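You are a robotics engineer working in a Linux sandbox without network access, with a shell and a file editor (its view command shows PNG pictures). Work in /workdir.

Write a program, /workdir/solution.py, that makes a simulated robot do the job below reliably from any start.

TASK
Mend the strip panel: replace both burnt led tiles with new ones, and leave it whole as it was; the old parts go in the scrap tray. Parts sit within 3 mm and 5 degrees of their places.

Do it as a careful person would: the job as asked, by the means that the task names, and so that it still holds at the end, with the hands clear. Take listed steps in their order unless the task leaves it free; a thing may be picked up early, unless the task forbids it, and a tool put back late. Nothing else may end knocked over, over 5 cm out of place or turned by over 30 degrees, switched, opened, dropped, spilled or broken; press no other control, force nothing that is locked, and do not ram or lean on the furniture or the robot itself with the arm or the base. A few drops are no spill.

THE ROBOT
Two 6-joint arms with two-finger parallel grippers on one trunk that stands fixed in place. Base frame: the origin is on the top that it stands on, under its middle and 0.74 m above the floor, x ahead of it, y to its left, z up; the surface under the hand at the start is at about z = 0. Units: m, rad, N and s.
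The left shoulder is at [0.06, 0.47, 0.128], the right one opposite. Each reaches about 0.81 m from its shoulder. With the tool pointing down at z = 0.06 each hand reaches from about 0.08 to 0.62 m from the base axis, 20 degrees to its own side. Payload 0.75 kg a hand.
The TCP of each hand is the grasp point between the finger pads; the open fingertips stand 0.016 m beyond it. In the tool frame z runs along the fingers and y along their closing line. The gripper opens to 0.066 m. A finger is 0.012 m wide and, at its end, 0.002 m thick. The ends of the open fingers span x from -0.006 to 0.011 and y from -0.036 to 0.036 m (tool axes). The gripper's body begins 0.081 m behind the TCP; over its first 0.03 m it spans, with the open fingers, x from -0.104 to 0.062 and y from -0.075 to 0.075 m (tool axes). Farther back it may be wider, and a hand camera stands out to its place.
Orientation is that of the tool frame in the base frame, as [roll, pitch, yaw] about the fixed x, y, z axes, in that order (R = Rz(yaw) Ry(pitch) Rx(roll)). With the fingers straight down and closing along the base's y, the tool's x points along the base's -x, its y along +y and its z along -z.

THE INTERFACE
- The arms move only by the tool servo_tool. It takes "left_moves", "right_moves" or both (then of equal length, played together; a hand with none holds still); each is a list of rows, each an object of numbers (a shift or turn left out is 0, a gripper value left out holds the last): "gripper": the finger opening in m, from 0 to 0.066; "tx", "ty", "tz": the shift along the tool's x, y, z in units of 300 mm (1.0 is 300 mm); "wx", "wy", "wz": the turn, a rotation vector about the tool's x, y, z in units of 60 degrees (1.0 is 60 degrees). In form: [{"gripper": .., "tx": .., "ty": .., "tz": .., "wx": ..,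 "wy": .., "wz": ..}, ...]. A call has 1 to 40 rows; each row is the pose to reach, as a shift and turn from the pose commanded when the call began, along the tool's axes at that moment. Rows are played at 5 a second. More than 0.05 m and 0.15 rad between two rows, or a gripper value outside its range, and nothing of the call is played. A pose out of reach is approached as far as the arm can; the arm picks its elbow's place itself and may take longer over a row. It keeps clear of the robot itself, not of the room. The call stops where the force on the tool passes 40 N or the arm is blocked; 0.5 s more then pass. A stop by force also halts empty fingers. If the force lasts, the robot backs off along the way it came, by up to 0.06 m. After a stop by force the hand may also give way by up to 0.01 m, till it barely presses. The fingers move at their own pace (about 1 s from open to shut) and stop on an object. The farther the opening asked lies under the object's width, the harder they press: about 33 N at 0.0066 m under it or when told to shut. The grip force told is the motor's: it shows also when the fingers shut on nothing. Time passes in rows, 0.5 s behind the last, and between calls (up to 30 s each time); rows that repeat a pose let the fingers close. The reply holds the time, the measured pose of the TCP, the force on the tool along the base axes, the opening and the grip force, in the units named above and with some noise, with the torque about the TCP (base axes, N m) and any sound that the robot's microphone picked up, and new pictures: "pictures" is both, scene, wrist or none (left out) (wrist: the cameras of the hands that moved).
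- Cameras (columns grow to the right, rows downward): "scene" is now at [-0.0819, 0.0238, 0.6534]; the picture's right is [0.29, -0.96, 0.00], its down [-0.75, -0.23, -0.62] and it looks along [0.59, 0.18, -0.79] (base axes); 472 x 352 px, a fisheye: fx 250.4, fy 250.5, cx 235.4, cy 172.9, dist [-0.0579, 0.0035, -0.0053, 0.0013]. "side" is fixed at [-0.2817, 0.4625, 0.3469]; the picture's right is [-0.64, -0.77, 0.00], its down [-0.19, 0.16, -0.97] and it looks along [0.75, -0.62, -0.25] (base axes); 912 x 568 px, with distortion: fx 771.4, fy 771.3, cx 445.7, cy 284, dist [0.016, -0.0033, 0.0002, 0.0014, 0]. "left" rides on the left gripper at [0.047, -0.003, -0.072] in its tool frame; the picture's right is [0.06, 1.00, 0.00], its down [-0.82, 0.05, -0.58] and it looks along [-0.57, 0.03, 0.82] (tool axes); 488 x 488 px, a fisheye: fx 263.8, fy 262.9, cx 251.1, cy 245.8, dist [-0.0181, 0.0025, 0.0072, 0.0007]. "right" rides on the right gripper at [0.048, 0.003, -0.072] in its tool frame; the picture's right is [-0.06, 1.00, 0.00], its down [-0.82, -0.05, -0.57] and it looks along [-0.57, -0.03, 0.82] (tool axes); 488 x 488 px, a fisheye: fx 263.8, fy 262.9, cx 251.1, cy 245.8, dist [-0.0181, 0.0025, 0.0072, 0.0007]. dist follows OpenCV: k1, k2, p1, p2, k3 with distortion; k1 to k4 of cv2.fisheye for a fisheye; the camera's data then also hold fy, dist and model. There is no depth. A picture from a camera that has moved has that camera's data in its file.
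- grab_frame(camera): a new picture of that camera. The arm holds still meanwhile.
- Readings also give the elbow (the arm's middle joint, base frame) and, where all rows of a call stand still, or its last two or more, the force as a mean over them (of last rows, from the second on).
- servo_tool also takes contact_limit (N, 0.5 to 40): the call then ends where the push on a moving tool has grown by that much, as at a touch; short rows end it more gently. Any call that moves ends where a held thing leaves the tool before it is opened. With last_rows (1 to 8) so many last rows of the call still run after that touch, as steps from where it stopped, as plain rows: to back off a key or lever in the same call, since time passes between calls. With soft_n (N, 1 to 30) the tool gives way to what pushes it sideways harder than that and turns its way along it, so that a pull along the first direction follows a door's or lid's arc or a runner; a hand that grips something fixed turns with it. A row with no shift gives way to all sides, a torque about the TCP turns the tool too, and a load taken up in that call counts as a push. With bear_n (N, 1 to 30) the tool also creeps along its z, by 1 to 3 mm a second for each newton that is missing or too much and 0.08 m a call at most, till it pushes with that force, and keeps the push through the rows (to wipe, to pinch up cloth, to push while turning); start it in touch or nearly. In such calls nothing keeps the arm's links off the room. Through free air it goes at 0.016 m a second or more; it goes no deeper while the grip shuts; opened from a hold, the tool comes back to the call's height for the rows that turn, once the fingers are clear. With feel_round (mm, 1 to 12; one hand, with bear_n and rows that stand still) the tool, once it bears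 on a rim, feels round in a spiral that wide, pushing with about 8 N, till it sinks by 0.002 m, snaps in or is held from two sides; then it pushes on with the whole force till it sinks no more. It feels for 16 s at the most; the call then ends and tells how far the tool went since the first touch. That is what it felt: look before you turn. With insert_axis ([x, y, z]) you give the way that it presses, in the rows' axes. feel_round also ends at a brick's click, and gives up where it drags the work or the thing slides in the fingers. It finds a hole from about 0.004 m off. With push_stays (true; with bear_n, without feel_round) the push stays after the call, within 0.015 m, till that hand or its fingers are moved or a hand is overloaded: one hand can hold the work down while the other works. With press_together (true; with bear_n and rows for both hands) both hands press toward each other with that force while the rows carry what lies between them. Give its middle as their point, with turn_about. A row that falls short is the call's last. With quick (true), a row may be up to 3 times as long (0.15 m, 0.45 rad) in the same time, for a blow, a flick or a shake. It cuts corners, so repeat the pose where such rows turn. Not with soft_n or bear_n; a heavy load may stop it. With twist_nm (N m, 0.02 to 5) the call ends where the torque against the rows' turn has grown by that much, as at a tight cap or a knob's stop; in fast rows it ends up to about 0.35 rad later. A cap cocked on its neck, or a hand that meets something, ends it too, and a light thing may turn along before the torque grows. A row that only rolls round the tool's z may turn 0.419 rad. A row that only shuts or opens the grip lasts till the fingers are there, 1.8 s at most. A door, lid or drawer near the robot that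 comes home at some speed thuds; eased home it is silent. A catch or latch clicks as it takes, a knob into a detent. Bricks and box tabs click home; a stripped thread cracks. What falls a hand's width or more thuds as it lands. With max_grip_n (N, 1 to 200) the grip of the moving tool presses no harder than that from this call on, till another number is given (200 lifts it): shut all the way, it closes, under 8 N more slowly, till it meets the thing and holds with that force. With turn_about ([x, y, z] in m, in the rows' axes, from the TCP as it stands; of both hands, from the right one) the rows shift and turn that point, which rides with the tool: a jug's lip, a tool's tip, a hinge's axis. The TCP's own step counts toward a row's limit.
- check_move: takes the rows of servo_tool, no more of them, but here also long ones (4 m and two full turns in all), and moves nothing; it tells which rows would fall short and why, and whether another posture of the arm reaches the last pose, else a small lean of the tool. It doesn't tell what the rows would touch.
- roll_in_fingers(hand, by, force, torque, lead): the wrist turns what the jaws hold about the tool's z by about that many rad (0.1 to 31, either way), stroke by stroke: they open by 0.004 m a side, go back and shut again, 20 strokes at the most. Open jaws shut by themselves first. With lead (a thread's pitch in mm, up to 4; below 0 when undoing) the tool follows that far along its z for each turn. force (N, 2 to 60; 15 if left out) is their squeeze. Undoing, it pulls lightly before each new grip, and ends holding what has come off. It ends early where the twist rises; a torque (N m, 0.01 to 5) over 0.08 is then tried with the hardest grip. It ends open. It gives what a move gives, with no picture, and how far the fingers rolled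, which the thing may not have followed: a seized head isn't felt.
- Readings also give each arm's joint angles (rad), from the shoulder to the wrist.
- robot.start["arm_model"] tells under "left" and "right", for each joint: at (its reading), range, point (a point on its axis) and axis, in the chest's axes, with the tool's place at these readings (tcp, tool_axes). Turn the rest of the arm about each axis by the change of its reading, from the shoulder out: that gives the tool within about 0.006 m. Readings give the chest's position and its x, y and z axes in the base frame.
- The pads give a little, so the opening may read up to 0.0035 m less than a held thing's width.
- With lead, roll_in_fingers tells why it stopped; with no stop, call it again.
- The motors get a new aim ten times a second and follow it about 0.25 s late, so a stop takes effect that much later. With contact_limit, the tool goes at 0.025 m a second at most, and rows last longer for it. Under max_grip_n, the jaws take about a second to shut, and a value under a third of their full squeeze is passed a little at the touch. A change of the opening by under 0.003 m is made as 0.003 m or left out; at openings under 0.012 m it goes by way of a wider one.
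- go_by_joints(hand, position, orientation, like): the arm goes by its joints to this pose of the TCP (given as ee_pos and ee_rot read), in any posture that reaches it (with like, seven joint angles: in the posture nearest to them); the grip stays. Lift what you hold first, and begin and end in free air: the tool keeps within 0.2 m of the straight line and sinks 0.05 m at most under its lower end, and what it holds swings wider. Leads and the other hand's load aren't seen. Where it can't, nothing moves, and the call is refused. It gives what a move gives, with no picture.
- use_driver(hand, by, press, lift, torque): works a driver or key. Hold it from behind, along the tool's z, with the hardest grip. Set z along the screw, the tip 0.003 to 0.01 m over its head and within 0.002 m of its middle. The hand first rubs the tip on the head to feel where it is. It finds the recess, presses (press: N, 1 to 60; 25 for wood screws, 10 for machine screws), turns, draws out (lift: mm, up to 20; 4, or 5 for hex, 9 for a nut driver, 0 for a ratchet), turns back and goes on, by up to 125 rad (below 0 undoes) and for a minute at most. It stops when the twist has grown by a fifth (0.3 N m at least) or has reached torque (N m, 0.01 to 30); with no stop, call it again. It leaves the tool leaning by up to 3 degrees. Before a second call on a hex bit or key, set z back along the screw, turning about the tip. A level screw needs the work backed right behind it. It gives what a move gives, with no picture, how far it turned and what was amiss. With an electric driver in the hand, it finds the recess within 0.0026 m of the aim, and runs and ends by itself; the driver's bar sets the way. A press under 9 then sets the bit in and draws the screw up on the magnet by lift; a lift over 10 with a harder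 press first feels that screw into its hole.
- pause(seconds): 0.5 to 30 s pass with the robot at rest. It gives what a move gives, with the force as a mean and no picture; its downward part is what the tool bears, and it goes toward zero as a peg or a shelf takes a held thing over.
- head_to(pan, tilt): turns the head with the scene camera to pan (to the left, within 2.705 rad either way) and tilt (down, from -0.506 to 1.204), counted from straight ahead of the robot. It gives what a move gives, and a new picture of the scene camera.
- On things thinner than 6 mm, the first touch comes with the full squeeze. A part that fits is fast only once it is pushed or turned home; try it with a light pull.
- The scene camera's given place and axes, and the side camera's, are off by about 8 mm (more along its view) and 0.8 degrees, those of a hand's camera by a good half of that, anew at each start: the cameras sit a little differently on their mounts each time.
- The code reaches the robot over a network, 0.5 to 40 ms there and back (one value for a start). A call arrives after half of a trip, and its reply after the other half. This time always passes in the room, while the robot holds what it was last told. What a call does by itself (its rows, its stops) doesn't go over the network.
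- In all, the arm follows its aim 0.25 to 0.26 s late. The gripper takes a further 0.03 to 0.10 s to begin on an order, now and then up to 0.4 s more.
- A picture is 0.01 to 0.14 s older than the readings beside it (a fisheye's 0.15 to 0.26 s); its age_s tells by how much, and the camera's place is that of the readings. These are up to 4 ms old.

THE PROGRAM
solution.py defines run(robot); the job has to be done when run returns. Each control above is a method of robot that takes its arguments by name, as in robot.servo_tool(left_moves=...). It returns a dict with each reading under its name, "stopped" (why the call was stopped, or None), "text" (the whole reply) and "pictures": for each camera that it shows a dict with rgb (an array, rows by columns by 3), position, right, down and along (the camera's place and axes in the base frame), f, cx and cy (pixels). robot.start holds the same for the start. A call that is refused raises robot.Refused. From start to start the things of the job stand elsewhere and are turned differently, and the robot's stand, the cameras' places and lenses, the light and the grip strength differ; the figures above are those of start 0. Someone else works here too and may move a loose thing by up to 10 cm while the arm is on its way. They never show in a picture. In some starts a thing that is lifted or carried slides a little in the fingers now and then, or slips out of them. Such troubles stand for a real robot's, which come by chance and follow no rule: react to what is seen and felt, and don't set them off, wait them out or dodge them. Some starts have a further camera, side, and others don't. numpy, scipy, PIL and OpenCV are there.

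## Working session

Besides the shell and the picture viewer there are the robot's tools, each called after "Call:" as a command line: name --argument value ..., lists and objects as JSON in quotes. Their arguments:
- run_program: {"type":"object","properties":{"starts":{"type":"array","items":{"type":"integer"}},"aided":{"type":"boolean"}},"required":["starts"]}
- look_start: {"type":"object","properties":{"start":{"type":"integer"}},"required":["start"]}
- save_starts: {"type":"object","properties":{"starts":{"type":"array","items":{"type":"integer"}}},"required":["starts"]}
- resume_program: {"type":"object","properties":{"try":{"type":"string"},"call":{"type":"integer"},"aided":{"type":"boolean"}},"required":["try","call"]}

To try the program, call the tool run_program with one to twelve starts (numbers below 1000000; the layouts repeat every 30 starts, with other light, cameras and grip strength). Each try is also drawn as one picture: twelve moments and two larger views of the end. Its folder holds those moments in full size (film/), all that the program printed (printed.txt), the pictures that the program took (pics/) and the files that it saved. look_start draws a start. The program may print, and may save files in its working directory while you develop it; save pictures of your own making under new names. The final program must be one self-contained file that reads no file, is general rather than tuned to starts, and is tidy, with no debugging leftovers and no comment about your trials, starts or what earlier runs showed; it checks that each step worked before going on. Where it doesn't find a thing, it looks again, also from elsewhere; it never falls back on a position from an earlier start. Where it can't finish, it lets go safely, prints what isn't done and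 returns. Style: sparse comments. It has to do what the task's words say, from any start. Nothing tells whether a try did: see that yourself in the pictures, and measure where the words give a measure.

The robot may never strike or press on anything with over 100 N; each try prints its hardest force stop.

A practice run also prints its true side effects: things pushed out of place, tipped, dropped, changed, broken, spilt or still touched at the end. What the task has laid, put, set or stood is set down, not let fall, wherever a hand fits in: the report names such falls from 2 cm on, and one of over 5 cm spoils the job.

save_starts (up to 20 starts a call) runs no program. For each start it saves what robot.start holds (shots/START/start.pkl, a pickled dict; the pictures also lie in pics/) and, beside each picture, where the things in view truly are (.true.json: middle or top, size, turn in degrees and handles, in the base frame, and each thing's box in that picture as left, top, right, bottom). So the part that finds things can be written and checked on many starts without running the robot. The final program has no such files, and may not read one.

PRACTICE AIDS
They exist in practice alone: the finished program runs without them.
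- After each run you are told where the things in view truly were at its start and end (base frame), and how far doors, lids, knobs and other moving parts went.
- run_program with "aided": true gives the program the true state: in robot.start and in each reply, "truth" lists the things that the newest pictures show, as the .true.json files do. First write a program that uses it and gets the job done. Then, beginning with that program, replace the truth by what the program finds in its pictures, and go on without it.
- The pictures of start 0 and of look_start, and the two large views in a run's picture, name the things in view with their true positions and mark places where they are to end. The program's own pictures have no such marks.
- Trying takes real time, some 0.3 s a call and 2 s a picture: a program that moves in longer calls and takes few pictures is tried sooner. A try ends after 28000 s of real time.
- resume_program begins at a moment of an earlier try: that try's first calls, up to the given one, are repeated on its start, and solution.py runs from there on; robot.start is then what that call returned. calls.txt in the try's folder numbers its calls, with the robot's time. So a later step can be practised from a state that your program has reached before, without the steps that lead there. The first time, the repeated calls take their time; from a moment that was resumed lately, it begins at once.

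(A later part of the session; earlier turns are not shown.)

```bash
cd /workdir && ls && wc -l src/*.py && cat src/d_job.py
```

```text
__pycache__
build.sh
dev
pics
runs
shots
solution.py
src
src_v1
src_v2
src_v3
src_v4
start0
tmp
   93 src/a_geom.py
  273 src/b_vision.py
  300 src/c_arm.py
  568 src/d_job.py
   98 src/z_debug.py
 1332 total

class Part:
    """A tile or a mask: its home on the panel, the seat it is to go to and the turns by which it may go in."""

    def __init__(self, size, home, fast, burnt=False):
        self.size, self.home, self.seat, self.fast, self.burnt = size, home, home, fast, burnt
        self.place, self.upturned = None, False
        self.turns = np.radians([0, 180, 90, -90] if size is TILE else [0])
        self.grasps = [down(0, 0, -7 * MM, yaw, lean) @ pose(p=(-3 * MM, 0, -10 * MM))
                       for yaw in np.radians([90, -90, 0, 180] if size is TILE else [90, -90])
                       for lean in np.radians([0, 8, -8, 16, -16, 24, -24])]

    def targets(self, G):
        """Its poses in the seat at which grasp G leaves the fingers at the seat's two free sides."""
        return [self.seat @ level(0, 0, 0, a) for a in self.turns if abs((turn(a * UP) @ G[:3, 1])[0]) > 0.9]


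def back(T, distance):
    return T @ pose(p=(0, 0, -distance))


def retry(step, *args):
    for left in (3, 2, 1, 0):
        try:
            return step(*args)
        except Setback as trouble:
            log("SETBACK", step.__name__, trouble)  #D
            if not left:
                raise


class Job:
    SPOTS = np.array([(x, y, 0) for x in np.arange(0.12, 0.48, 0.01) for y in np.arange(-0.36, 0.3, 0.01)])

    def __init__(self, robot):
        self.robot = robot
        self.hands = [Hand(robot, side) for side in ("right", "left")]
        self.panel = self.scene = self.part = None
        self.todo = [("replace the burnt tiles",)]
        self.filled, self.binned = np.ones(SLOTS, bool), []
        self.pans = itertools.cycle([0.0, -0.2, 0.2])
        self.pan = next(self.pans)

    def slot(self, k):
        return self.panel @ level(0, (k - 2.5) * 8 * PITCH, 0)

    def use(self, hand):
        for other in self.hands:
            if other is not hand:
                other.park()

    def survey(self):
        self.use(None)
        scene = Survey(View(self.robot.head_to(pan=self.pan, tilt=1.05)["pictures"]["scene"]), self.panel)
        if scene.panel is None or scene.tray is None:
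            self.pan = next(self.pans)
            raise Setback("the panel or the scrap tray is not in sight")
        self.scene, self.panel = scene, scene.panel

    def sight(self, hand, view=None, reach=1):
        """Places the hand by the panel's LEDs; gives how many of them show in each slot."""
        view = view or hand.look()
        pattern = np.tile(np.repeat(self.filled, 8), (8, 1))
        grids = find_grids(view, self.panel, pattern, reach, hand.screens(), 60 if hand.fixes else 0)
        found = [(T, seen) for T, seen in grids
                 if not hand.fixes or abs(gap(T, self.panel)[2:] / [0.006, 0.05, 0.05, 0.05]).max() < 1]
        if not found:
            raise Setback("the panel's LEDs are not in sight")
        T, seen = max(found, key=lambda f: f[1].sum())
        log("sight", hand.side, gap(T, self.panel), seen.reshape(8, SLOTS, 8).sum((0, 2)))  #D
        view.T = self.panel @ inv(T) @ view.T
        hand.learn(view.T, seen.sum() > 100)
        return seen.reshape(8, SLOTS, 8).sum((0, 2))

    def overlook(self, hand, height):
        """A pose from which the hand's camera sees the whole panel."""
        end = np.sign(hand.chain.shoulder[1])
        poses = [self.panel @ down(0, end * 0.07, height, end * np.pi / 2, lean) for lean in np.radians([0, -8, -16])]
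        return min(poses, key=lambda T: hand.strain(T, self.scene)[0])

    def calibrate(self, hand):
        """Learns the hand's offsets; gives how burnt each slot looks."""
        self.use(hand)
        views = [View(self.robot.start["pictures"][hand.side]), hand.look()]
        hand.travel(self.overlook(hand, 0.12), grip=OPEN)
        view = hand.look()
        told = hand.mount  #D
        if not hand.fixes:
            hand.mount = find_mount([view] + views, hand.mount)
        log("mount", gap(hand.mount, told))  #D
        view.T = hand.tcp() @ hand.mount
        lit = [self.sight(hand, view, 10)]
        hand.move(self.overlook(hand, 0.06))
        view = hand.look()
        lit.append(self.sight(hand, view, 3))
        log("bias", np.round(np.degrees(hand.bias[:6]), 1), np.round(hand.bias[6:9] * 1e3))  #D
        return 64 - np.max(lit, 0) + [scorch(view, self.slot(k)) for k in range(SLOTS)]

    def ease(self, hand, part, G):
        """The (cost, target) of bringing the part to its seat with grasp G."""
        options = [(np.inf, None)]
        for T in part.targets(G):
            blind = part.size is MASK and (T @ G)[:3, 0] @ (self.panel - T)[:3, 3] > 0
            options.append((hand.strain(T @ G, self.scene)[0] + 2 * blind, T))
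        return min(options, key=lambda option: option[0])

    def plan(self, part, place):
        """The easiest (cost, hand, grasp) for the part at place, and whether it serves for the seat too."""
        on_table = place[2, 3] < 2 * LOOSE_Z
        room = self.scene.room((place, part.size + 30 * MM)) if on_table else None
        alone = through = (np.inf, None, None)
        for hand in self.hands:
            for G in part.grasps:
                if on_table or abs((place @ G)[:3, 1] @ self.panel[:3, 0]) > 0.7:
                    cost = hand.strain(place @ G, self.scene, room)[0]
                    alone = min(alone, (cost, hand, G), key=lambda option: option[0])
                    through = min(through, (cost + self.ease(hand, part, G)[0], hand, G), key=lambda option: option[0])
        log("plan", through[0], alone[0], through[1] and through[1].side, alone[1] and alone[1].side)  #D
        return (*through, True) if through[0] < alone[0] + 8 else (alone[0] + 8, *alone[1:], False)

    def clasp(self, hand, G, size, place):
        """Closes the fingers on the part at place; where they meet something, it tries with less opening."""
        goal = place @ G
        for narrow in (False, True):
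            hand.hover(goal, 22 * MM, size[0] + (8 if narrow else 20) * MM)
            if narrow:
                hand.sink(goal, 16 * MM, MM)
            if hand.sink(goal, 1.2 * MM, 1.5 * MM) or gap(hand.tcp(), goal)[2] < 6 * MM:
                return hand.seize(size, place)
            log("  in the way", gap(hand.tcp(), goal))  #D
            hand.nudge(0.03 * UP, 0.008)
        raise Setback("something is in the fingers' way")

    def unplug(self, part):
        """Pulls a part straight up off the panel."""
        _, hand, G, direct = self.plan(part, part.home)
        if hand is None:
            raise Setback("the part is out of reach")
        self.use(hand)
        hand.travel(raised(part.home @ G, 0.06), grip=OPEN)
        self.sight(hand)
        hand.hover(part.home @ G, 32 * MM)
        self.sight(hand)
        before = hand.undone
        self.clasp(hand, G, part.size, part.home)
        seated = hand.tcp()
        for _ in range(16):
            log("  pull", gap(hand.tcp(), seated), hand.force)  #D
            part.fast &= hand.undone == before
            if not part.fast or gap(hand.tcp(), seated)[2] > 4 * MM:
                break
            hand.nudge(4 * MM * UP, 0.004)
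        else:
            hand.release()
            raise Setback("the part does not come off")
        try:
            hand.draw(seated, 11 * MM)
        finally:
            part.fast &= hand.undone == before and hand.held is None
            self.note(part.home, part.size, part.fast)
        return hand, direct

    def note(self, seat, size, filled):
        if size is TILE:
            self.filled[np.argmin([apart(self.slot(k), seat) for k in range(SLOTS)])] = filled

    def spy(self, hand, part, guess):
        """Where the loose part near guess lies, as the hand's camera sees it."""
        view = hand.look()
        if part.size is MASK:
            top = TopView(view, level(*guess[:2, 3], LOOSE_Z, heading(guess)), (0.09, 0.12), MM)
            score, T = top.boxes(top.dark, top.patch(self.panel, PANEL), MASK, 0.6)[0]
            log("spy mask", score, gap(T, guess))  #D
            return T if score > 0.65 else None
        for upturned, places in ((False, self.by_leds(view, guess, part.burnt)), (True, self.by_plug(view, guess))):
            found = [T for T in places if all(apart(self.scene.tray @ X, T) > 0.02 for X in self.binned)]
            if found:
                part.upturned = upturned
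                return min(found, key=lambda T: apart(T, guess))
        return None

    def by_leds(self, view, guess, burnt):
        """Tiles that lie face up, on the table or on top of the panel."""
        built_in = [(self.slot(k), TILE - 4 * MM) for k in np.flatnonzero(self.filled)]
        for screens, lowest, reach in ((built_in, 0, 8), ([], PANEL_Z + 10 * MM, 1), ([], PANEL_Z + 10 * MM, 8)):
            for T, seen in find_grids(view, guess, np.ones((8, 8), bool), reach, screens):
                red = scorch(view, T)
                alike = seen.sum() >= 44 and 4 < red < 16 if burnt else seen.sum() >= 56 and red < 4
                if screens or T[2, 3] > lowest: log("spy tile", seen.sum(), red, gap(T, guess))  #D
                if alike and lowest < T[2, 3] < PANEL_Z + 0.03:
                    yield level(*T[:3, 3], heading(T))

    def by_plug(self, view, guess):
        """A tile that lies face down."""
        top = TopView(view, guess, (0.09, 0.09), MM)
        score, T = top.boxes(top.thing & ~top.dark, ~top.thing, PLUG, np.pi / 2, around=5 * MM)[0]
        log("spy plug", score, gap(T, guess))  #D
        if score > 0.76:
            yaw = heading(guess) + wrap(heading(T) - heading(guess), np.pi / 2)
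            yield raised(self.landing(*T[:2, 3], yaw), -2 * MM)

    def guesses(self, part):
        """Where the head sees something like the part."""
        yaw = heading(self.panel)
        for _ in range(2):
            retry(self.survey)
            found = self.scene.loose(part.size)
            log("loose", *[np.r_[s, T[:2, 3]] for s, T in found])  #D
            found = [(s < 0.8 * found[0][0], level(*T[:3, 3], yaw + wrap(heading(T) - yaw, np.pi))) for s, T in found]
            for _, T in sorted(found, key=lambda f: (f[0], self.plan(part, f[1])[0] + 5 * apart(f[1], part.seat))):
                yield T
            self.pan = next(self.pans)

    def sweep(self, part, near):
        """Places all over the table."""
        log("SWEEP")  #D
        spots = [self.landing(x, y, heading(self.panel))
                 for x in np.arange(0.16, 0.5, 0.07) for y in np.arange(-0.42, 0.4, 0.07)]
        return (T for T in sorted(spots, key=lambda T: apart(T, near)) if self.plan(part, T)[0] < 20)

    def landing(self, x, y, yaw):
        """About where a part would lie that fell at x, y."""
        across, along = apply(inv(self.panel), [x, y, 0])[:2] / (8 * PITCH)
        if abs(across) > 0.7 or abs(along) >= SLOTS / 2:
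            return level(x, y, LOOSE_Z, yaw)
        return level(x, y, PANEL_Z + LOOSE_Z * self.filled[int(along + SLOTS / 2)], yaw)

    def close_in(self, part, place):
        """Brings a hand over the part, from the side that suits it once it is seen."""
        looker = looked = None
        for _ in range(5):
            _, hand, G, direct = self.plan(part, place)
            if hand is None:
                return None
            if hand is looker and np.linalg.norm(gap(place @ G, looked) / np.repeat([0.03, 0.3], 3)) < 1:
                break
            self.use(hand)
            looker, looked = hand, place @ G
            hand.travel(back(place @ G, 0.08), grip=OPEN)
            place = self.spy(hand, part, place)
            if place is None:
                return None
        part.place = place
        return hand, G, direct

    def search(self, part, places):
        return next(filter(None, (self.close_in(part, place) for place in places)), None)

    def pick(self, part):
        """Finds a loose part and lifts it; gives None for a burnt one that is in the tray already."""
        last, part.place = part.place, None
        choice = last is not None and self.close_in(part, last) or self.search(part, self.guesses(part))
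        if not choice and part.size is MASK and last is not None and apart(last, part.home) < 0.08:
            return self.unplug(part)
        choice = choice or self.search(part, self.sweep(part, self.panel if last is None else last))
        if not choice:
            raise Lost("a part is nowhere in sight")
        if part.burnt and self.bin(part.place):
            return None
        hand, G, direct = choice
        hand.move(back(part.place @ G, 0.045))
        part.place = self.spy(hand, part, part.place)
        if part.place is None:
            raise Setback("the part is gone")
        if part.upturned and part.seat is part.home:
            self.turn_over(part)
            raise Setback("the tile lay upside down")
        self.clasp(hand, G, part.size, part.place)
        if part.place[2, 3] > 2 * LOOSE_Z:
            hand.draw(hand.tcp(), 11 * MM)
        hand.nudge(0.04 * UP, 0.008)
        return hand, direct

    def turn_over(self, part):
        """Takes an upturned tile at a lean, in a clear place, and lets it tip over its edge at the opposite lean."""
        take, leave = (down(0, y, z - LOOSE_Z, np.pi / 2, np.radians(lean)) @ pose(p=(-3 * MM, 0, -16 * MM))
                       for y, z, lean in ((5 * MM, 6 * MM, -57), (0, 31 * MM, 53)))

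        def effort(hand, T, offsets=np.zeros((1, 3))):
            return sum(hand.strain(T @ G, self.scene, None, offsets) for G in (take, leave))

        tile = Part(TILE, part.home, fast=False)
        tile.place = part.place
        tile.seat = self.clear_place(np.array([0.14, 0.27]), np.arange(16) * np.pi / 8,
                                     lambda T, room: np.min([effort(hand, T, self.SPOTS) for hand in self.hands], 0))
        self.handle(tile, lambda hand, tile: self.set_down(hand, tile, self.target(hand, tile)))
        part.place, hand = tile.seat, min(self.hands, key=lambda hand: effort(hand, tile.seat)[0])
        self.use(hand)
        above = tile.seat @ down(0, 0, 0.06, np.pi / 2)
        hand.travel(above, grip=OPEN)
        place = self.spy(hand, part, tile.seat)
        if place is None or not part.upturned or apart(place, tile.seat) > 0.02:
            return
        try:
            hand.move(raised(place @ take, 0.06))
            self.clasp(hand, take, TILE, place)
            hand.nudge(0.06 * UP, 0.008)
            hand.move(raised(tile.seat @ leave, 0.04))
            hand.hover(tile.seat @ leave, 15 * MM)
            hand.sink(tile.seat @ leave, 0)
            log("LEAVE", gap(hand.tcp(), tile.seat @ leave), hand.force)  #D
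            hand.release()
        finally:
            hand.move(raised(above, 0.02))

    def gauge(self, hand, view):
        """Measures how the part sits in the fingers; tells whether it could be made out."""
        rows, plane = (24, level(0, 0, HOLES_Z)) if hand.size is MASK else (8, np.eye(4))
        prior = hand.tcp() @ hand.held @ plane
        for T, seen in find_grids(view, prior, np.ones((8, rows), bool), 3):
            log("gauge", seen.sum(), gap(T, prior), "".join(map(str, seen.sum(0))))  #D
            if seen.sum() > 4 * rows and abs(gap(T, prior)[2]) < 18 * MM:
                hand.held = inv(hand.tcp()) @ T @ inv(plane)
                hand.held[1, 3] = wrap(hand.held[1, 3], PITCH)  # The fingers centre it.
                return True
        return False

    def set_down(self, hand, part, place, leeway=0):
        hand.travel(raised(place @ inv(hand.held), 0.045))
        leeway += 0 if self.gauge(hand, hand.look()) else 8 * MM
        goal = place @ inv(hand.held)
        goal = raised(goal, max(0, 16 * MM - goal[2, 3]))  # The fingertips come down on the table first.
        hand.hover(goal, 14 * MM + leeway)
        hand.sink(goal, 0)
        hand.sink(goal, -10 * MM)
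        log("lower", gap(hand.tcp(), goal), hand.free, hand.force)  #D
        if gap(hand.tcp(), goal)[2] > 7 * MM + leeway:
            hand.nudge(0.03 * UP)
            raise Setback("something lies where the part is to go")
        part.place = hand.tcp() @ hand.held
        hand.release()

    def clear_place(self, size, yaws, effort):
        """The clear place of this size on the table that costs the least effort."""
        room, best = self.scene.room(), (np.inf, None)
        grid = np.array([[*size * (i, j) / 6, 0] for i in range(-3, 4) for j in range(-3, 4)])
        for yaw in yaws:
            T = level(0, 0, LOOSE_Z, yaw)
            clear = self.scene.sample(room, self.SPOTS[:, None] + apply(T, grid)).min(1)
            cost = np.where(clear < 0.012, np.inf, effort(T, room) + (np.maximum(0.045 - clear, 0) / 0.008) ** 2)
            if cost.min() < best[0]:
                best = (cost.min(), pose(p=self.SPOTS[cost.argmin()]) @ T)
        if best[1] is None:
            raise Setback("there is no clear place on the table")
        log("spot", best[0], best[1][:3, 3], np.degrees(heading(best[1])))  #D
        return best[1]

    def put_aside(self, hand, part):
        """Sets the part on a clear place from where it is easily brought to its seat."""
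        takers = [(self.ease(h, part, G)[0], h, G) for h in self.hands for G in part.grasps]
        takers = sorted(takers, key=lambda taker: taker[0])[:8]

        def effort(T, room):
            cost = hand.strain(T @ inv(hand.held), self.scene, room, self.SPOTS)
            cost += np.min([c + h.strain(T @ G, self.scene, room, self.SPOTS) for c, h, G in takers], 0)
            return cost + 8 * np.linalg.norm((self.SPOTS - hand.tcp()[:3, 3])[:, :2], axis=1)

        yaws = heading(self.panel) + np.arange(8 if part.size is TILE else 1) * np.pi / 4
        place = self.clear_place(part.size, yaws, effort)
        self.scene.busy |= self.scene.patch(place, part.size)
        self.set_down(hand, part, place)

    def find_tray(self, hand, guess):
        top = TopView(hand.look(), level(*guess[:2, 3], TRAY_RIM, heading(self.panel)), (0.2, 0.2), 2 * MM)
        score, tray = top.boxes(top.red, top.black, TRAY, np.pi / 2)[0]
        log("tray", score, tray[:3, 3], np.degrees(heading(tray)))  #D
        if score < 0.2:
            raise Setback("the scrap tray is not in sight")
        return tray

    def in_tray(self, tray):
        """The next free place in the tray."""
        y = self.binned[-1][1, 3] if self.binned else -28 * MM
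        y = np.clip(y - np.copysign(56 * MM, y), -38 * MM, 38 * MM)
        return raised(tray @ level(0, y, 0), LOOSE_Z + TRAY_FLOOR - tray[2, 3])

    def target(self, hand, part):
        cost, T = self.ease(hand, part, inv(hand.held))
        if cost > 40:
            raise Setback("the seat is out of reach with this grip")
        return T

    def scrap(self, hand, part):
        """Lays the held tile in the scrap tray."""
        part.seat = self.in_tray(self.scene.tray)
        for _ in range(4):
            hand.travel(raised(self.target(hand, part) @ inv(hand.held), 0.08))
            self.scene.tray, last = self.find_tray(hand, self.scene.tray), part.seat
            part.seat = self.in_tray(self.scene.tray)
            if apart(part.seat, last) < 0.03:
                break
        self.set_down(hand, part, self.target(hand, part), 14 * MM * len(self.binned))
        hand.move(raised(hand.tcp(), 0.04))
        self.scene.tray = self.find_tray(hand, self.scene.tray)
        place = self.spy(hand, part, part.place)
        if place is None or not self.bin(place):
            raise Setback("the burnt tile is not in the tray")

    def bin(self, place):
        """Tells whether the tile at place is in the tray, and if so notes it."""
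        X = inv(self.scene.tray) @ place
        inside = (abs(X[:2, 3]) < TRAY / 2 - 12 * MM).all()
        if inside:
            self.binned.append(X)
        return inside

    def line_up(self, hand, part, entry):
        """Measures the held part against the panel and brings it over its seat; gives its target."""
        above = raised(self.target(hand, part) @ inv(hand.held), 0.05)
        aside = 0.07 * self.panel[:3, 0] if part.size is MASK else 0.045 * above[:3, 0] * [1, 1, 0]
        hand.travel(pose(p=-aside) @ above)
        view = hand.look()
        if not self.gauge(hand, view):
            raise Setback("the part in the fingers cannot be made out")
        if hand.held[2, 3] > 13 * MM:
            raise Setback("the part is upside down or hangs too low in the fingers")
        self.sight(hand, view)
        target = self.target(hand, part)
        hand.move(raised(target @ inv(hand.held), 0.05))
        hand.hover(target @ inv(hand.held), entry + 14 * MM)
        if part.size is TILE:
            self.sight(hand)
        return target

    def lower_in(self, hand, goal, door, entry):
        """Lowers the held part by way of door to goal; gives the height at which it comes to rest."""
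        hand.sink(door, entry + 3.5 * MM, 0.75 * MM)
        for _ in range(4):
            if hand.sink(door, entry - 2 * MM) and hand.sink(goal, 1.5 * MM):
                break
            log("  touch", gap(hand.tcp(), goal), hand.force)  #D
            if not 2.8 * MM < gap(hand.tcp(), goal)[2] < entry + 2 * MM or not hand.wiggle():
                break
        log("ENTRY", hand.size is TILE, gap(hand.tcp(), goal), hand.force)  #D
        return gap(hand.tcp(), goal)[2]

    def fit(self, hand, part):
        """Brings the held part into its seat and presses it home."""
        entry = 18.5 * MM if part.size is MASK else 10.5 * MM
        along = self.panel[:3, 1]
        out = along @ (part.seat - self.panel)[:3, 3]
        play = 0.7 * MM * np.sign(out) * (abs(out) + part.size[1] / 2 > 22 * PITCH)
        doubts, stiff = 0, False
        for offset in np.array([0, 0, 0.5, -0.5]) * MM:
            target = self.line_up(hand, part, entry)
            goal = target @ inv(hand.held)
            door = pose(p=(play + offset) * along) @ goal
            height = self.lower_in(hand, goal, door, entry)
            inside = height < 2.8 * MM
            if height < 4.9 * MM and hand.press(goal, 40, 46 if inside and stiff else 6):
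                break
            hand.draw(door, entry + MM)
            stiff |= inside
            doubts += 0 if inside else 1 if height < 4.9 * MM else 2 if height < 7.3 * MM else 0
            if part.size is TILE and doubts >= 2:
                part.turns = heading(inv(part.seat) @ target) + np.radians([90, -90])
                raise Setback("the plug is crosswise to its socket")
        else:
            raise Setback("the part does not go in")
        part.fast = True
        hand.release()
        self.note(part.seat, part.size, True)

    def unseated(self):
        return sum(hand.undone for hand in self.hands)

    def tamp(self, near, allowed):
        """Presses the slots with shut fingers till no more than allowed parts have popped without a snap."""
        for k in sorted(range(SLOTS), key=lambda k: apart(self.slot(k), near)):
            if self.unseated() <= allowed:
                return
            goals = [self.slot(k) @ down(0, 0, 0, yaw, lean) @ pose(p=(-3 * MM, 0, -16 * MM))
                     for yaw in np.radians([90, -90]) for lean in np.radians([0, 8, -8, 16, -16])]
            hand, goal = min(itertools.product(self.hands, goals), key=lambda c: c[0].strain(c[1], self.scene)[0])
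            self.use(hand)
            hand.travel(raised(goal, 0.05), grip=0)
            hand.hover(goal, 20 * MM)
            hand.sink(goal, -5 * MM)
            while hand.press(hand.tcp(), 33) and self.unseated() > allowed:
                pass
            log("TAMP", k, self.unseated(), gap(hand.tcp(), goal))  #D
            hand.draw(goal, 5 * MM)

    def let_go(self, part):
        """Leaves both hands empty after a setback."""
        for hand in self.hands:
            if hand.held is not None:
                self.put_aside(hand, part)
            elif hand.lost is not None:
                part.place, hand.lost = self.landing(*hand.lost[:2, 3], heading(hand.lost)), None

    def handle(self, part, finish):
        """Takes the part and finishes with it, changing the grip or starting over as needed."""
        last = Setback("the part cannot be brought within reach")
        for _ in range(12):
            try:
                self.let_go(part)
                taken = self.unplug(part) if part.fast else self.pick(part)
                if taken is None:
                    return
                hand, direct = taken
                if direct or finish == self.put_aside:
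                    return finish(hand, part)
            except Lost:
                raise
            except Setback as trouble:
                log("SETBACK", finish.__name__, trouble)  #D
                last = trouble
        raise last

    def inspect(self):
        """The slots of the two burnt tiles."""
        marks = np.min([retry(self.calibrate, hand) for hand in self.hands[::-1]], 0)
        log("marks", np.round(marks))  #D
        order = np.argsort(marks)
        if marks[order[-2]] < marks[order[-3]] + 4:
            raise Setback("the burnt tiles cannot be told from the others")
        return sorted(order[-2:])

    def mend(self):
        retry(self.survey)
        log("panel", self.panel[:3, 3], np.degrees(heading(self.panel)))  #D
        burnt = retry(self.inspect)
        self.todo = []
        for m in sorted({k // 3 for k in burnt}):
            mask = Part(MASK, self.slot(3 * m + 1), fast=True)
            self.todo.append((f"take off mask {m + 1}", mask, self.put_aside, None))
            for k in (k for k in burnt if k // 3 == m):
                old, new = Part(TILE, self.slot(k), fast=True, burnt=True), Part(TILE, self.slot(k), fast=False)
                old.seat = self.in_tray(self.scene.tray)
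                self.todo.append((f"scrap tile {k + 1}", old, self.scrap, None))
                self.todo.append((f"fit a new tile {k + 1}", new, self.fit, 1))
            self.todo.append((f"put back mask {m + 1}", mask, self.fit, 0))
        while self.todo:
            _, self.part, finish, parts_off = self.todo[0]
            log("STEP", _)  #D
            self.handle(self.part, finish)
            self.todo.pop(0)
            if parts_off is not None:
                retry(self.tamp, self.part.seat, parts_off)
            if parts_off == 0:
                retry(self.survey)
        if self.unseated() > 0:
            raise Setback("a part that came loose was not heard to snap in again")
        log("DONE")  #D

    def withdraw(self):
        """Sets down whatever is held and takes the hands away."""
            self.let_go(self.part)
        for hand in self.hands:
            with contextlib.suppress(Setback):
                if hand.held is not None:
                    hand.free = max(hand.force[2], 2)
                    hand.sink(raised(hand.tcp(), -0.2), 0)
                    hand.release()
                hand.park()


def run(robot):
    job = Job(robot)
    try:
        job.mend()
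    except Exception as trouble:
        import traceback; log(traceback.format_exc()[-600:] if not isinstance(trouble, Setback) else "")  #D
        print(f"Stopped: {trouble}. Not done:", ", ".join(step[0] for step in job.todo) or "seat all parts")
        log("GAVE UP", trouble)  #D
        job.withdraw()
```

```bash
cd /workdir && cat src/c_arm.py && cat build.sh dev/ed.py
```

```text
class Chain:
    """An arm's kinematics."""

    def __init__(self, model, chest):
        self.keep = [i for i, a in enumerate(model["axis"]) if np.linalg.norm(a) > 0.5]
        self.at = np.array(model["at"])[self.keep]
        self.points = np.array(model["point"])[self.keep] + chest
        self.axes = np.array(model["axis"])[self.keep]
        self.axes /= np.linalg.norm(self.axes, axis=1)[:, None]
        u, _, vt = np.linalg.svd(np.array(model["tool_axes"]).T)
        self.tool = pose(u @ vt, np.array(model["tcp"]) + chest)
        self.shoulder, elbow, wrist = self.points[[1, 2, 4]]
        self.span = np.linalg.norm(elbow - self.shoulder) + np.linalg.norm(wrist - elbow)
        self.wrist = apply(inv(self.tool), wrist)

    def frames(self, q):
        """The tool's pose and its Jacobian."""
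        T, axes, points = np.eye(4), [], []
        for R, a, p in zip(turn(self.axes * (q - self.at)[:, None]), self.axes, self.points):
            axes.append(T[:3, :3] @ a)
            points.append(apply(T, p))
            T = T @ pose(R, p - R @ p)
        T = T @ self.tool
        return T, np.r_[np.cross(axes, T[:3, 3] - points).T, np.transpose(axes)]

    def forward(self, q):
        return self.frames(q)[0]

    def coords(self, T):
        """Place, tilt and yaw of a pose; the yaw is unwound as the wrist's roll is."""
        axis = np.cross(-UP, T[:3, 2])
        tilt = axis / np.sinc(np.arccos(np.clip(-T[2, 2], -1, 1)) / np.pi)
        reach = apply(T, self.wrist) - self.shoulder
        bearing = np.arctan2(reach[1], reach[0])
        roll = wrap(heading(turn(-tilt) @ T[:3, :3]) - bearing - np.pi)
        return np.r_[T[:3, 3], tilt[:2], bearing + np.pi + roll], bearing, roll

    def solve(self, goal, q=None):
        if q is None:
            (_, bearing, roll), (_, bearing0, roll0) = self.coords(goal), self.coords(self.tool)
            q = self.at + np.array([bearing - bearing0, 0, 0, 0, 0, roll - roll0]) * np.sign(self.axes[:, 2])
        for _ in range(40):
            T, J = self.frames(q)
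            dq = np.linalg.solve(J.T @ J + 1e-4 * np.eye(6), J.T @ gap(goal, T))
            q = q + dq * min(1, 0.3 / (abs(dq).max() + 1e-12))
            if abs(dq).max() < 1e-6:
                break
        return q

    def line(self, A, B, step):
        a, b = self.coords(A)[0], self.coords(B)[0]
        n = int(max(np.linalg.norm((b - a)[:3]) / step, (np.linalg.norm((b - a)[3:5]) + abs(b - a)[5]) / 0.13)) + 1
        return [pose(turn(np.r_[c[3:5], 0]) @ down(0, 0, 0, c[5])[:3, :3], c[:3]) for c in np.linspace(a, b, n + 1)[1:]]


class Hand:
    """One arm. Goals are true poses; the offsets of its readings are learnt from sights of the panel."""

    BODY = np.array([[x, y, -0.085] for x in (-0.104, -0.02, 0.062) for y in (-0.075, 0, 0.075)])
    FINGERS = np.array([[0, s * y, z] for s in (1, -1) for y, z in ((0.03, 0.016), (0.042, -0.01))])

    def __init__(self, robot, side):
        self.robot, self.side = robot, side
        self.chain = Chain(robot.start["arm_model"][side], np.array(robot.start["chest position"]))
        self.take(robot.start)
        self.aim = self.read
        self.mount = inv(self.read) @ View(robot.start["pictures"][side]).T
        self.bias, self.local, self.fixes = np.zeros(15), np.zeros(6), []
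        self.size = self.held = self.lost = None
        self.parked, self.undone, self.free = False, 0, 0

    def take(self, reply):
        key = self.side + "_"
        self.heard = " ".join(line for line in reply.get("text", "").splitlines() if line.startswith("heard"))
        self.read = pose(Rotation.from_euler("xyz", reply[key + "ee_rot"]).as_matrix(), reply[key + "ee_pos"])
        self.q = self.chain.solve(self.read, np.array(reply[key + "joint angles"])[self.chain.keep])
        self.force = np.array(reply.get(key + "mean force", reply[key + "ft_force"]))
        self.width = reply[key + "width"]

    def model(self, q, bias):
        """The tool's pose, given offsets of the joints, of the arm's foot and of the tool."""
        return pose(p=bias[6:9]) @ self.chain.forward(q + bias[:6]) @ shift(np.eye(4), bias[9:])

    def tcp(self):
        return shift(self.model(self.q, self.bias), self.local)

    def reading_for(self, goal):
        goal = pose(p=-self.bias[6:9]) @ shift(goal, -self.local) @ inv(shift(np.eye(4), self.bias[9:]))
        return self.chain.forward(self.chain.solve(goal) - self.bias[:6])

    def learn(self, camera, sure):
        """Takes in where the camera truly is just now."""
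        tool = camera @ inv(self.mount)
        prior = np.r_[0.03, 0.015, 0.015, 0.06, 0.03, 0.04, 0.025, 0.025, 0.01, [0.002] * 3, [0.005] * 3]

        def misses(b):
            each = [gap(T, self.model(q, b)) / np.repeat([0.5 * MM, 0.003], 3) for q, T in self.fixes]
            return np.concatenate(each + [b / prior])

        if sure:
            self.fixes = [(q, T) for q, T in self.fixes if abs(q - self.q).max() > 0.05] + [(self.q, tool)]
            self.bias = least_squares(misses, self.bias, x_scale=prior, loss="soft_l1", max_nfev=15).x
        self.local = gap(tool, self.model(self.q, self.bias))

    def look(self):
        self.hear(self.robot.pause(seconds=0.5))
        view = View(self.robot.grab_frame(camera=self.side)["pictures"][self.side])
        view.T = self.tcp() @ self.mount
        return view

    def screens(self):
        """Rectangles that cover the fingers and the held part, as the camera sees them."""
        T, finger = self.tcp(), np.array([0.4, 0.4])
        screens = [(T @ pose(p=(-0.19, s * (0.2 + self.width / 2), 0.016)), finger) for s in (1, -1)]
        if self.held is not None:
            screens += [(T @ self.held @ level(0, 0, z), self.size) for z in (0, -10 * MM)]
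        return screens

    def strain(self, T, scene, room=None, offsets=np.zeros((1, 3))):
        """How awkward pose T is for this arm, at each of the offsets; infinite if out of reach."""
        P = T[:3, 3] + offsets
        reach = P + T[:3, :3] @ self.chain.wrist - self.chain.shoulder - self.bias[6:9]
        reach[:, 2] += max(0, CARRY_Z - T[2, 3])
        slack = self.chain.span - np.linalg.norm(reach, axis=1)
        roll = abs(wrap(self.chain.coords(T)[0][5] - np.arctan2(reach[:, 1], reach[:, 0]) - np.pi))
        cost = (np.maximum(0.1 - slack, 0) / 0.04) ** 2 + (np.maximum(roll - 2.2, 0) / 0.4) ** 2
        radius = np.hypot(*reach.T[:2])
        cost += (np.arccos(np.clip(-T[2, 2], -1, 1)) / 0.2) ** 2
        cost += (np.maximum(abs(reach[:, :2] @ T[:2, 2]) / radius - 0.42, 0) / 0.04) ** 2
        # Near its foot the arm folds its elbow back, out of sight.
        cost += (np.maximum(0.26 - radius, 0) / 0.025) ** 2
        body = P[:, None] + self.BODY @ T[:3, :3].T
        clear = scene.sample(scene.headroom, body) + 0.25 * body[..., 2]
        cost += (np.maximum(0.035 - clear.min(1), 0) / 0.012) ** 2
        if room is not None:
            clear = scene.sample(room, P[:, None] + self.FINGERS @ T[:3, :3].T)
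            cost += (np.maximum(0.014 - clear, 0) ** 2).sum(1) / 0.007 ** 2
        return np.where((slack < 0.015) | (radius < 0.18) | (roll > 2.8), np.inf, cost)

    def hear(self, reply):
        self.take(reply)
        self.undone += self.heard.count("pop") - self.heard.count("snap")
        notes(self, reply)  #D
        if self.size is not None and (self.width < self.size[0] - 6 * MM or "left the" in (reply["stopped"] or "")):
            self.lost, self.size, self.held = self.tcp() @ self.held, None, None
            raise Setback("the part slipped out of the fingers")

    def play(self, aims, grip=None):
        """Plays the poses as rows; tells whether all of them ran."""
        self.parked = False
        for first in range(0, len(aims), 40):
            rows = []
            for T in aims[first:first + 40]:
                e = gap(inv(self.aim) @ T, np.eye(4)) / np.repeat([0.3, np.pi / 3], 3)
                rows.append(dict(zip(("tx", "ty", "tz", "wx", "wy", "wz"), np.round(e, 7).tolist())))
                if grip is not None:
                    rows[-1]["gripper"] = float(grip)
            try:
                reply = self.robot.servo_tool(**{self.side + "_moves": rows})
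            except self.robot.Refused as refusal:
                raise Setback(f"a move was refused: {refusal}")
            self.take(reply)
            self.aim = self.read if reply["stopped"] else T
            self.hear(reply)
            if reply["stopped"]:
                return False
        return True

    def move(self, *goals, grip=None):
        aims, step = [self.aim], 0.045 if self.size is None else 0.03
        for goal in goals:
            aims += self.chain.line(aims[-1], self.reading_for(goal), step)
        if not self.play(aims[1:] + aims[-1:], grip):
            raise Setback("the arm was stopped on its way")

    def travel(self, goal, grip=None):
        """Goes up, along the lane in front of the trunk and the arm's foot, and down."""
        ends = [raised(T, max(0, CARRY_Z - T[2, 3])) for T in (self.tcp(), goal)]
        x, y = self.chain.shoulder[:2]
        inner = [max(0.2, x + np.sqrt(max(0.27 ** 2 - (T[1, 3] - y) ** 2, 0))) for T in ends]
        lane = [pose(T[:3, :3], (np.clip(T[0, 3], least, 0.33), *T[1:3, 3])) for T, least in zip(ends, inner)]
        e = gap(*ends)
        near = np.linalg.norm(e[:2]) < 0.06 and np.linalg.norm(e[3:]) < 0.4
        self.move(ends[0], *([] if near else lane), ends[1], goal, grip=grip)

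    def park(self):
        if not self.parked:
            self.travel(down(0.35, self.chain.shoulder[1], 0.28, np.pi))
            self.parked = True

    def nudge(self, e, step=0.01):
        aim = shift(self.aim, np.r_[e, np.zeros(6 - len(e))])
        return self.play(self.chain.line(self.aim, aim, step))

    def swing(self, x, y, yaw=0.0):
        """A small sideways step made by the wrist alone, which sticks less than the arm."""
        arm = -self.tcp()[:3, :3] @ self.chain.wrist
        tilt = np.array([-y, x, 0]) / arm[2]
        return np.r_[np.cross(tilt, arm), tilt[:2], yaw]

    def steer(self, e, coarse=False):
        """A sideways correction of the error e."""
        arm = -self.tcp()[:3, :3] @ self.chain.wrist
        if coarse and np.hypot(*(e[:3] - np.cross(e[3:], arm))[:2]) > 3 * MM:
            return 0.7 * e * [1, 1, 0, 1, 1, 1]
        miss = e[[0, 1, 5]]
        return self.swing(*np.where(abs(miss) > [0.4 * MM, 0.4 * MM, 0.005], 0.6 * miss, 0))

    def hover(self, goal, height, grip=None):
        """Comes down to height above goal, allowing for the sag, and notes the force in free air."""
        aim = shift(self.aim, gap(raised(goal, height), self.tcp()))
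        ran = self.play(self.chain.line(self.aim, aim, 0.008) + [aim], grip)
        miss = gap(raised(goal, height), self.tcp())
        if not ran or np.hypot(*miss[:2]) > 12 * MM or self.force[2] > 15:
            raise Setback("the hand does not get to its place")
        self.free = max(self.force[2], 2)

    def sink(self, goal, floor, slack=None):
        """Steps down to floor above goal, and waits there to be within slack; False at a touch."""
        waits = 0
        for _ in range(50):
            e = gap(goal, self.tcp())
            way = -e[2] - floor
            log("  dn", -e, self.force)  #D
            if self.force[2] > self.free + 4.5:
                return False
            step = self.steer(e, slack is not None)
            if way > 0:
                step[2] -= np.clip(0.4 * way, 1.5 * MM, 5 * MM)
            elif slack is None or np.hypot(*e[:2]) + 0.03 * abs(e[5]) < slack or waits == 8:
                return True
            else:
                waits += 1
            self.nudge(step)
        raise Setback("the hand does not get down")

    def wiggle(self):
        """Rubs the held part round on the edge that it has met; tells whether it slid off."""
        rest, height = raised(self.aim, max(0, self.force[2] - self.free - 5.5) / 3 * MM), self.tcp()[2, 3]
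        for radius in (3 * MM, 4.5 * MM):
            steps = [self.swing(radius * np.cos(a), radius * np.sin(a)) for a in np.arange(9) * np.pi / 4]
            self.play([shift(rest, step) for step in steps] + [rest] * 2)
            log("  wiggle", (self.tcp()[2, 3] - height) * 1e3, self.force)  #D
            if self.tcp()[2, 3] < height - 1.3 * MM:
                return True
        return False

    def flex(self, aim, torques):
        """The aim that adds these torques to the joints."""
        return self.chain.forward(self.chain.solve(aim, self.q) + torques / STIFFNESS)

    def draw(self, goal, height):
        """Rises out of a tight place. Only the shoulder turns back, so no joint's lag swings the part aside."""
        for _ in range(30):
            e = gap(goal, self.tcp())
            log("  up", -e, self.force)  #D
            if -e[2] > height or self.force[2] < -20:
                break
            lever = self.chain.frames(self.q)[1][2, 1]
            self.play([self.flex(shift(self.aim, self.steer(e)), np.eye(6)[1] * STIFFNESS * 3 * MM / lever)])
        self.nudge(0.025 * UP, 0.005)

    def grip(self, width):
        for _ in range(4):
            before = self.width
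            self.play([self.aim] * 3, grip=width)
            if abs(self.width - before) < 0.5 * MM or abs(self.width - width) < MM:
                break

    def seize(self, size, place):
        self.grip(0)
        log("seize", self.width)  #D
        if not -4.5 * MM < self.width - size[0] < 3 * MM:
            self.release()
            raise Setback("the fingers did not close on the part")
        self.size, self.held = size, inv(self.tcp()) @ place

    def release(self):
        for _ in range(8):
            if self.force[2] < 1.5:
                break
            self.nudge(MM * UP * np.clip(self.force[2] / 4, 1, 4))
        width = min(self.width + 18 * MM, OPEN)
        self.size = self.held = None
        self.grip(width)
        self.nudge(0.04 * UP, 0.008)

    def press(self, goal, most, first=6):
        """Pushes straight down, ever harder, but gently while short of goal; tells whether something snapped in."""
        rest, before = self.aim, self.undone
        for push in np.arange(first, 60, 4):
            aim = self.flex(rest, -push * self.chain.frames(self.q)[1][2])
            ran = self.play(self.chain.line(self.aim, aim, 0.04))
            height = gap(self.tcp(), goal)[2]
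            log("  press", push, height * 1e3, self.force)  #D
            if self.undone < before or not ran or self.force[2] > (most if height < 3.3 * MM else 21):
                break
        self.play(self.chain.line(self.aim, rest, 0.008) + [rest])
        return self.undone < before
#!/bin/bash
cd /workdir
if [ "$1" = final ]; then cat src/a_geom.py src/b_vision.py src/c_arm.py src/d_job.py | grep -v '#D$' > solution.py
else cat src/a_geom.py src/b_vision.py src/c_arm.py src/d_job.py src/z_debug.py > solution.py; fi
python3 -m py_compile solution.py && wc -l solution.py
def sub(path, *pairs):
    path='/workdir/src/'+path
    s=open(path).read()
    for a,b in pairs:
        assert s.count(a)==1,(path,a,s.count(a))
        s=s.replace(a,b)
    open(path,'w').write(s)
def cut(path, start, end, new):
    path='/workdir/src/'+path
    s=open(path).read()
    assert s.count(start)==1,(start,s.count(start))
    i=s.index(start); j=s.index(end,i) if end else len(s)
    open(path,'w').write(s[:i]+new+s[j:])
```

```bash
cd /workdir && cat dev/sum.sh dev/lg.sh; ls runs | tail -30; grep -n -E "touch|wiggle|ENTRY|SETBACK|STEP|snap|pop|TAMP|stopped" runs/026_start411093/log.txt | cut -c1-170 | head -80
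```

```text
#!/bin/bash
# key lines of a run's logs
for d in /workdir/runs/$1_start${2:-*}; do echo "== $(basename $d)"; grep -E "${3:-STEP|SETBACK|ENTRY|>>|Error|DONE}" $d/log.txt | cut -c1-${4:-130}; done
#!/bin/bash
# lg.sh RUN_startS from to [exclude regex]
awk -v a=$2 -v b=$3 '$1>=a && $1<=b' /workdir/runs/$1/log.txt | grep -v -E "${4:-  dn|  up|  pull|  press}" | cut -c1-${5:-125}
024_start121
024_start122
024_start124
024_start125
024_start127
024_start131
025_start113279
025_start129266
025_start19037
025_start238
025_start485016
025_start610592
025_start704364
025_start7843
025_start824652
025_start934
025_start946390
025_start947319
026_start1105
026_start1115
026_start160366
026_start213648
026_start262241
026_start411093
026_start494
026_start624037
026_start698745
026_start720
026_start73221
026_start781
11: 20 STEP take off mask 1
27: 39    >> heard: pop
46: 63 STEP scrap tile 1
61: 81    >> heard: pop
82:110 STEP fit a new tile 1
146:186   touch [-0.1 0.1 5.7|0.6 -0.1 0.2] [1.1 0.3 8.0]
147:187   wiggle 0.062 [-0.2 -0.6 8.7]
148:188   wiggle -0.146 [0.1 -0.7 6.8]
149:188 ENTRY True [0.1 0.2 5.5|0.5 -0.3 0.2] [0.1 -0.7 6.8]
157:195 SETBACK fit the plug is crosswise to its socket
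202:248   touch [0.8 -0.2 4.3|0.3 -0.2 0.0] [0.4 0.5 8.6]
203:249   wiggle -2.495 [1.5 1.0 2.1]
207:250 ENTRY True [-0.4 0.3 1.5|0.6 -0.2 0.0] [0.2 1.6 1.3]
212:255    >> heard: snap
214:258 STEP put back mask 1
251:298   touch [0.1 0.4 1.8|-0.3 0.5 0.2] [-0.3 0.3 7.5]
252:298 ENTRY False [0.1 0.4 1.8|-0.3 0.5 0.2] [-0.3 0.3 7.5]
255:301    >> heard: snap
257:308 STEP take off mask 2
274:328    >> heard: pop
293:354 STEP scrap tile 5
309:374    >> heard: pop
335:407 STEP fit a new tile 5
374:448   touch [-0.2 -0.4 9.8|0.2 -0.2 0.0] [-0.5 0.9 7.8]
375:449   wiggle -0.474 [0.2 -0.3 4.3]
376:450   wiggle -4.585 [0.1 -2.0 -0.2]
384:455   touch [-1.7 -4.3 5.4|0.6 -1.7 -0.3] [3.6 -13.7 7.1]
385:456    >> heard: pop
386:456   wiggle 0.423 [4.3 -14.4 6.0]
387:457   wiggle 0.194 [4.7 -14.5 5.9]
388:457 ENTRY True [-2.0 -3.5 5.6|1.2 -2.4 -0.5] [4.7 -14.5 5.9]
396:464 SETBACK fit the plug is crosswise to its socket
454:530   touch [1.0 -0.9 5.6|-0.7 -0.0 0.0] [0.1 -1.5 10.1]
455:531   wiggle -0.012 [0.5 -1.1 5.1]
456:532   wiggle -0.097 [0.4 -0.9 7.9]
457:532 ENTRY True [-1.3 -1.2 5.5|-0.6 0.2 -0.0] [0.4 -0.9 7.9]
468:542 SETBACK fit the plug is crosswise to its socket
522:606 ENTRY True [0.3 0.3 1.1|-0.7 -0.0 0.3] [0.4 -0.6 2.3]
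529:613    >> heard: snap
545:634 TAMP 4 2 [0.1 0.3 -1.1|0.0 -0.2 0.0]
566:657    >> heard: snap
568:658 TAMP 5 1 [-1.0 0.5 -1.4|0.4 -0.1 -0.1]
578:667 STEP put back mask 2
614:706   touch [0.2 -0.5 2.1|-0.0 0.1 0.0] [-0.1 -0.3 9.9]
615:706 ENTRY False [0.2 -0.5 2.1|-0.0 0.1 0.0] [-0.1 -0.3 9.9]
618:709    >> heard: snap
```

```bash
cd /workdir && d=$(ls -d runs/*_start698745); echo $d; grep -n -E "touch|wiggle|ENTRY|SETBACK|STEP|snap|pop|TAMP|press" $d/log.txt | cut -c1-170 | head -120
```

```text
runs/026_start698745
11: 20 STEP take off mask 1
27: 39    >> heard: pop
46: 62 STEP scrap tile 1
61: 80    >> heard: pop
81:108 STEP fit a new tile 1
152:188 ENTRY True [0.1 -0.2 1.4|1.2 -0.3 0.0] [1.0 0.5 1.8]
153:189   press 6 0.750 [1.6 2.7 8.4]
154:190   press 10 0.557 [2.1 3.0 12.2]
155:191   press 14 0.456 [2.9 5.0 17.0]
156:192    >> heard: snap
157:192   press 18 -0.551 [5.4 8.2 18.5]
158:195 STEP put back mask 1
194:234   touch [0.9 0.1 2.8|0.7 0.2 -0.2] [-0.8 -1.3 8.0]
195:235   wiggle -0.307 [1.1 0.9 9.8]
196:236    >> heard: snap
197:236   wiggle -1.513 [0.7 -0.8 6.0]
200:236 ENTRY False [1.0 -0.2 1.3|1.2 0.3 -0.1] [0.7 -0.8 6.0]
201:237   press 6 1.324 [0.8 -0.9 12.1]
202:238   press 10 1.236 [0.5 0.6 16.3]
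203:239   press 14 1.234 [1.4 2.4 22.5]
204:240   press 18 1.134 [2.4 2.6 24.6]
205:241   press 22 1.131 [2.6 4.2 29.8]
206:242   press 26 1.131 [3.6 4.3 31.6]
207:243   press 30 1.031 [4.7 4.1 38.4]
209:244   press 34 1.322 [-1.5 -2.1 -2.1]
219:254    >> heard: pop
251:285   touch [0.7 0.3 2.7|0.5 0.7 -0.3] [1.7 2.5 10.3]
252:285 ENTRY False [0.7 0.3 2.7|0.5 0.7 -0.3] [1.7 2.5 10.3]
253:286    >> heard: snap / stopped in row 2 (right hand): the force on the tool passed its limit at 43 N (the readings are from after the stop); the commanded pose is no
254:286   press 46 1.149 [-1.1 -2.3 -4.4]
255:294 STEP take off mask 2
271:313    >> heard: pop
292:341 STEP scrap tile 5
308:361    >> heard: pop
332:394 STEP fit a new tile 5
366:429   touch [0.6 -1.1 9.0|0.5 0.1 0.1] [1.3 -0.4 7.2]
367:430   wiggle -2.877 [-0.1 -0.2 5.3]
371:431   touch [-4.1 -1.1 6.1|0.9 0.5 -0.2] [-3.3 1.7 9.7]
372:432   wiggle -1.517 [-1.2 -0.4 0.5]
380:437   touch [-0.2 -0.7 1.3|0.5 -0.4 0.2] [-0.8 0.3 6.8]
381:437 ENTRY True [-0.2 -0.7 1.3|0.5 -0.4 0.2] [-0.8 0.3 6.8]
382:438   press 6 1.208 [-1.8 1.1 11.7]
383:439   press 10 1.119 [-1.0 0.8 15.4]
384:440   press 14 1.008 [0.0 0.4 18.7]
385:441    >> heard: snap
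386:441   press 18 0.118 [1.3 -1.9 25.1]
387:447 STEP put back mask 2
421:484 ENTRY False [0.5 0.1 1.4|0.0 0.6 0.0] [1.2 -0.2 2.5]
422:485   press 6 1.005 [0.5 1.4 8.9]
423:486   press 10 0.906 [0.8 -1.5 12.9]
424:487   press 14 0.711 [1.5 -2.5 18.6]
425:488   press 18 0.613 [2.0 -4.4 21.2]
426:489    >> heard: snap
427:489   press 22 -0.383 [3.4 -5.8 25.9]
```

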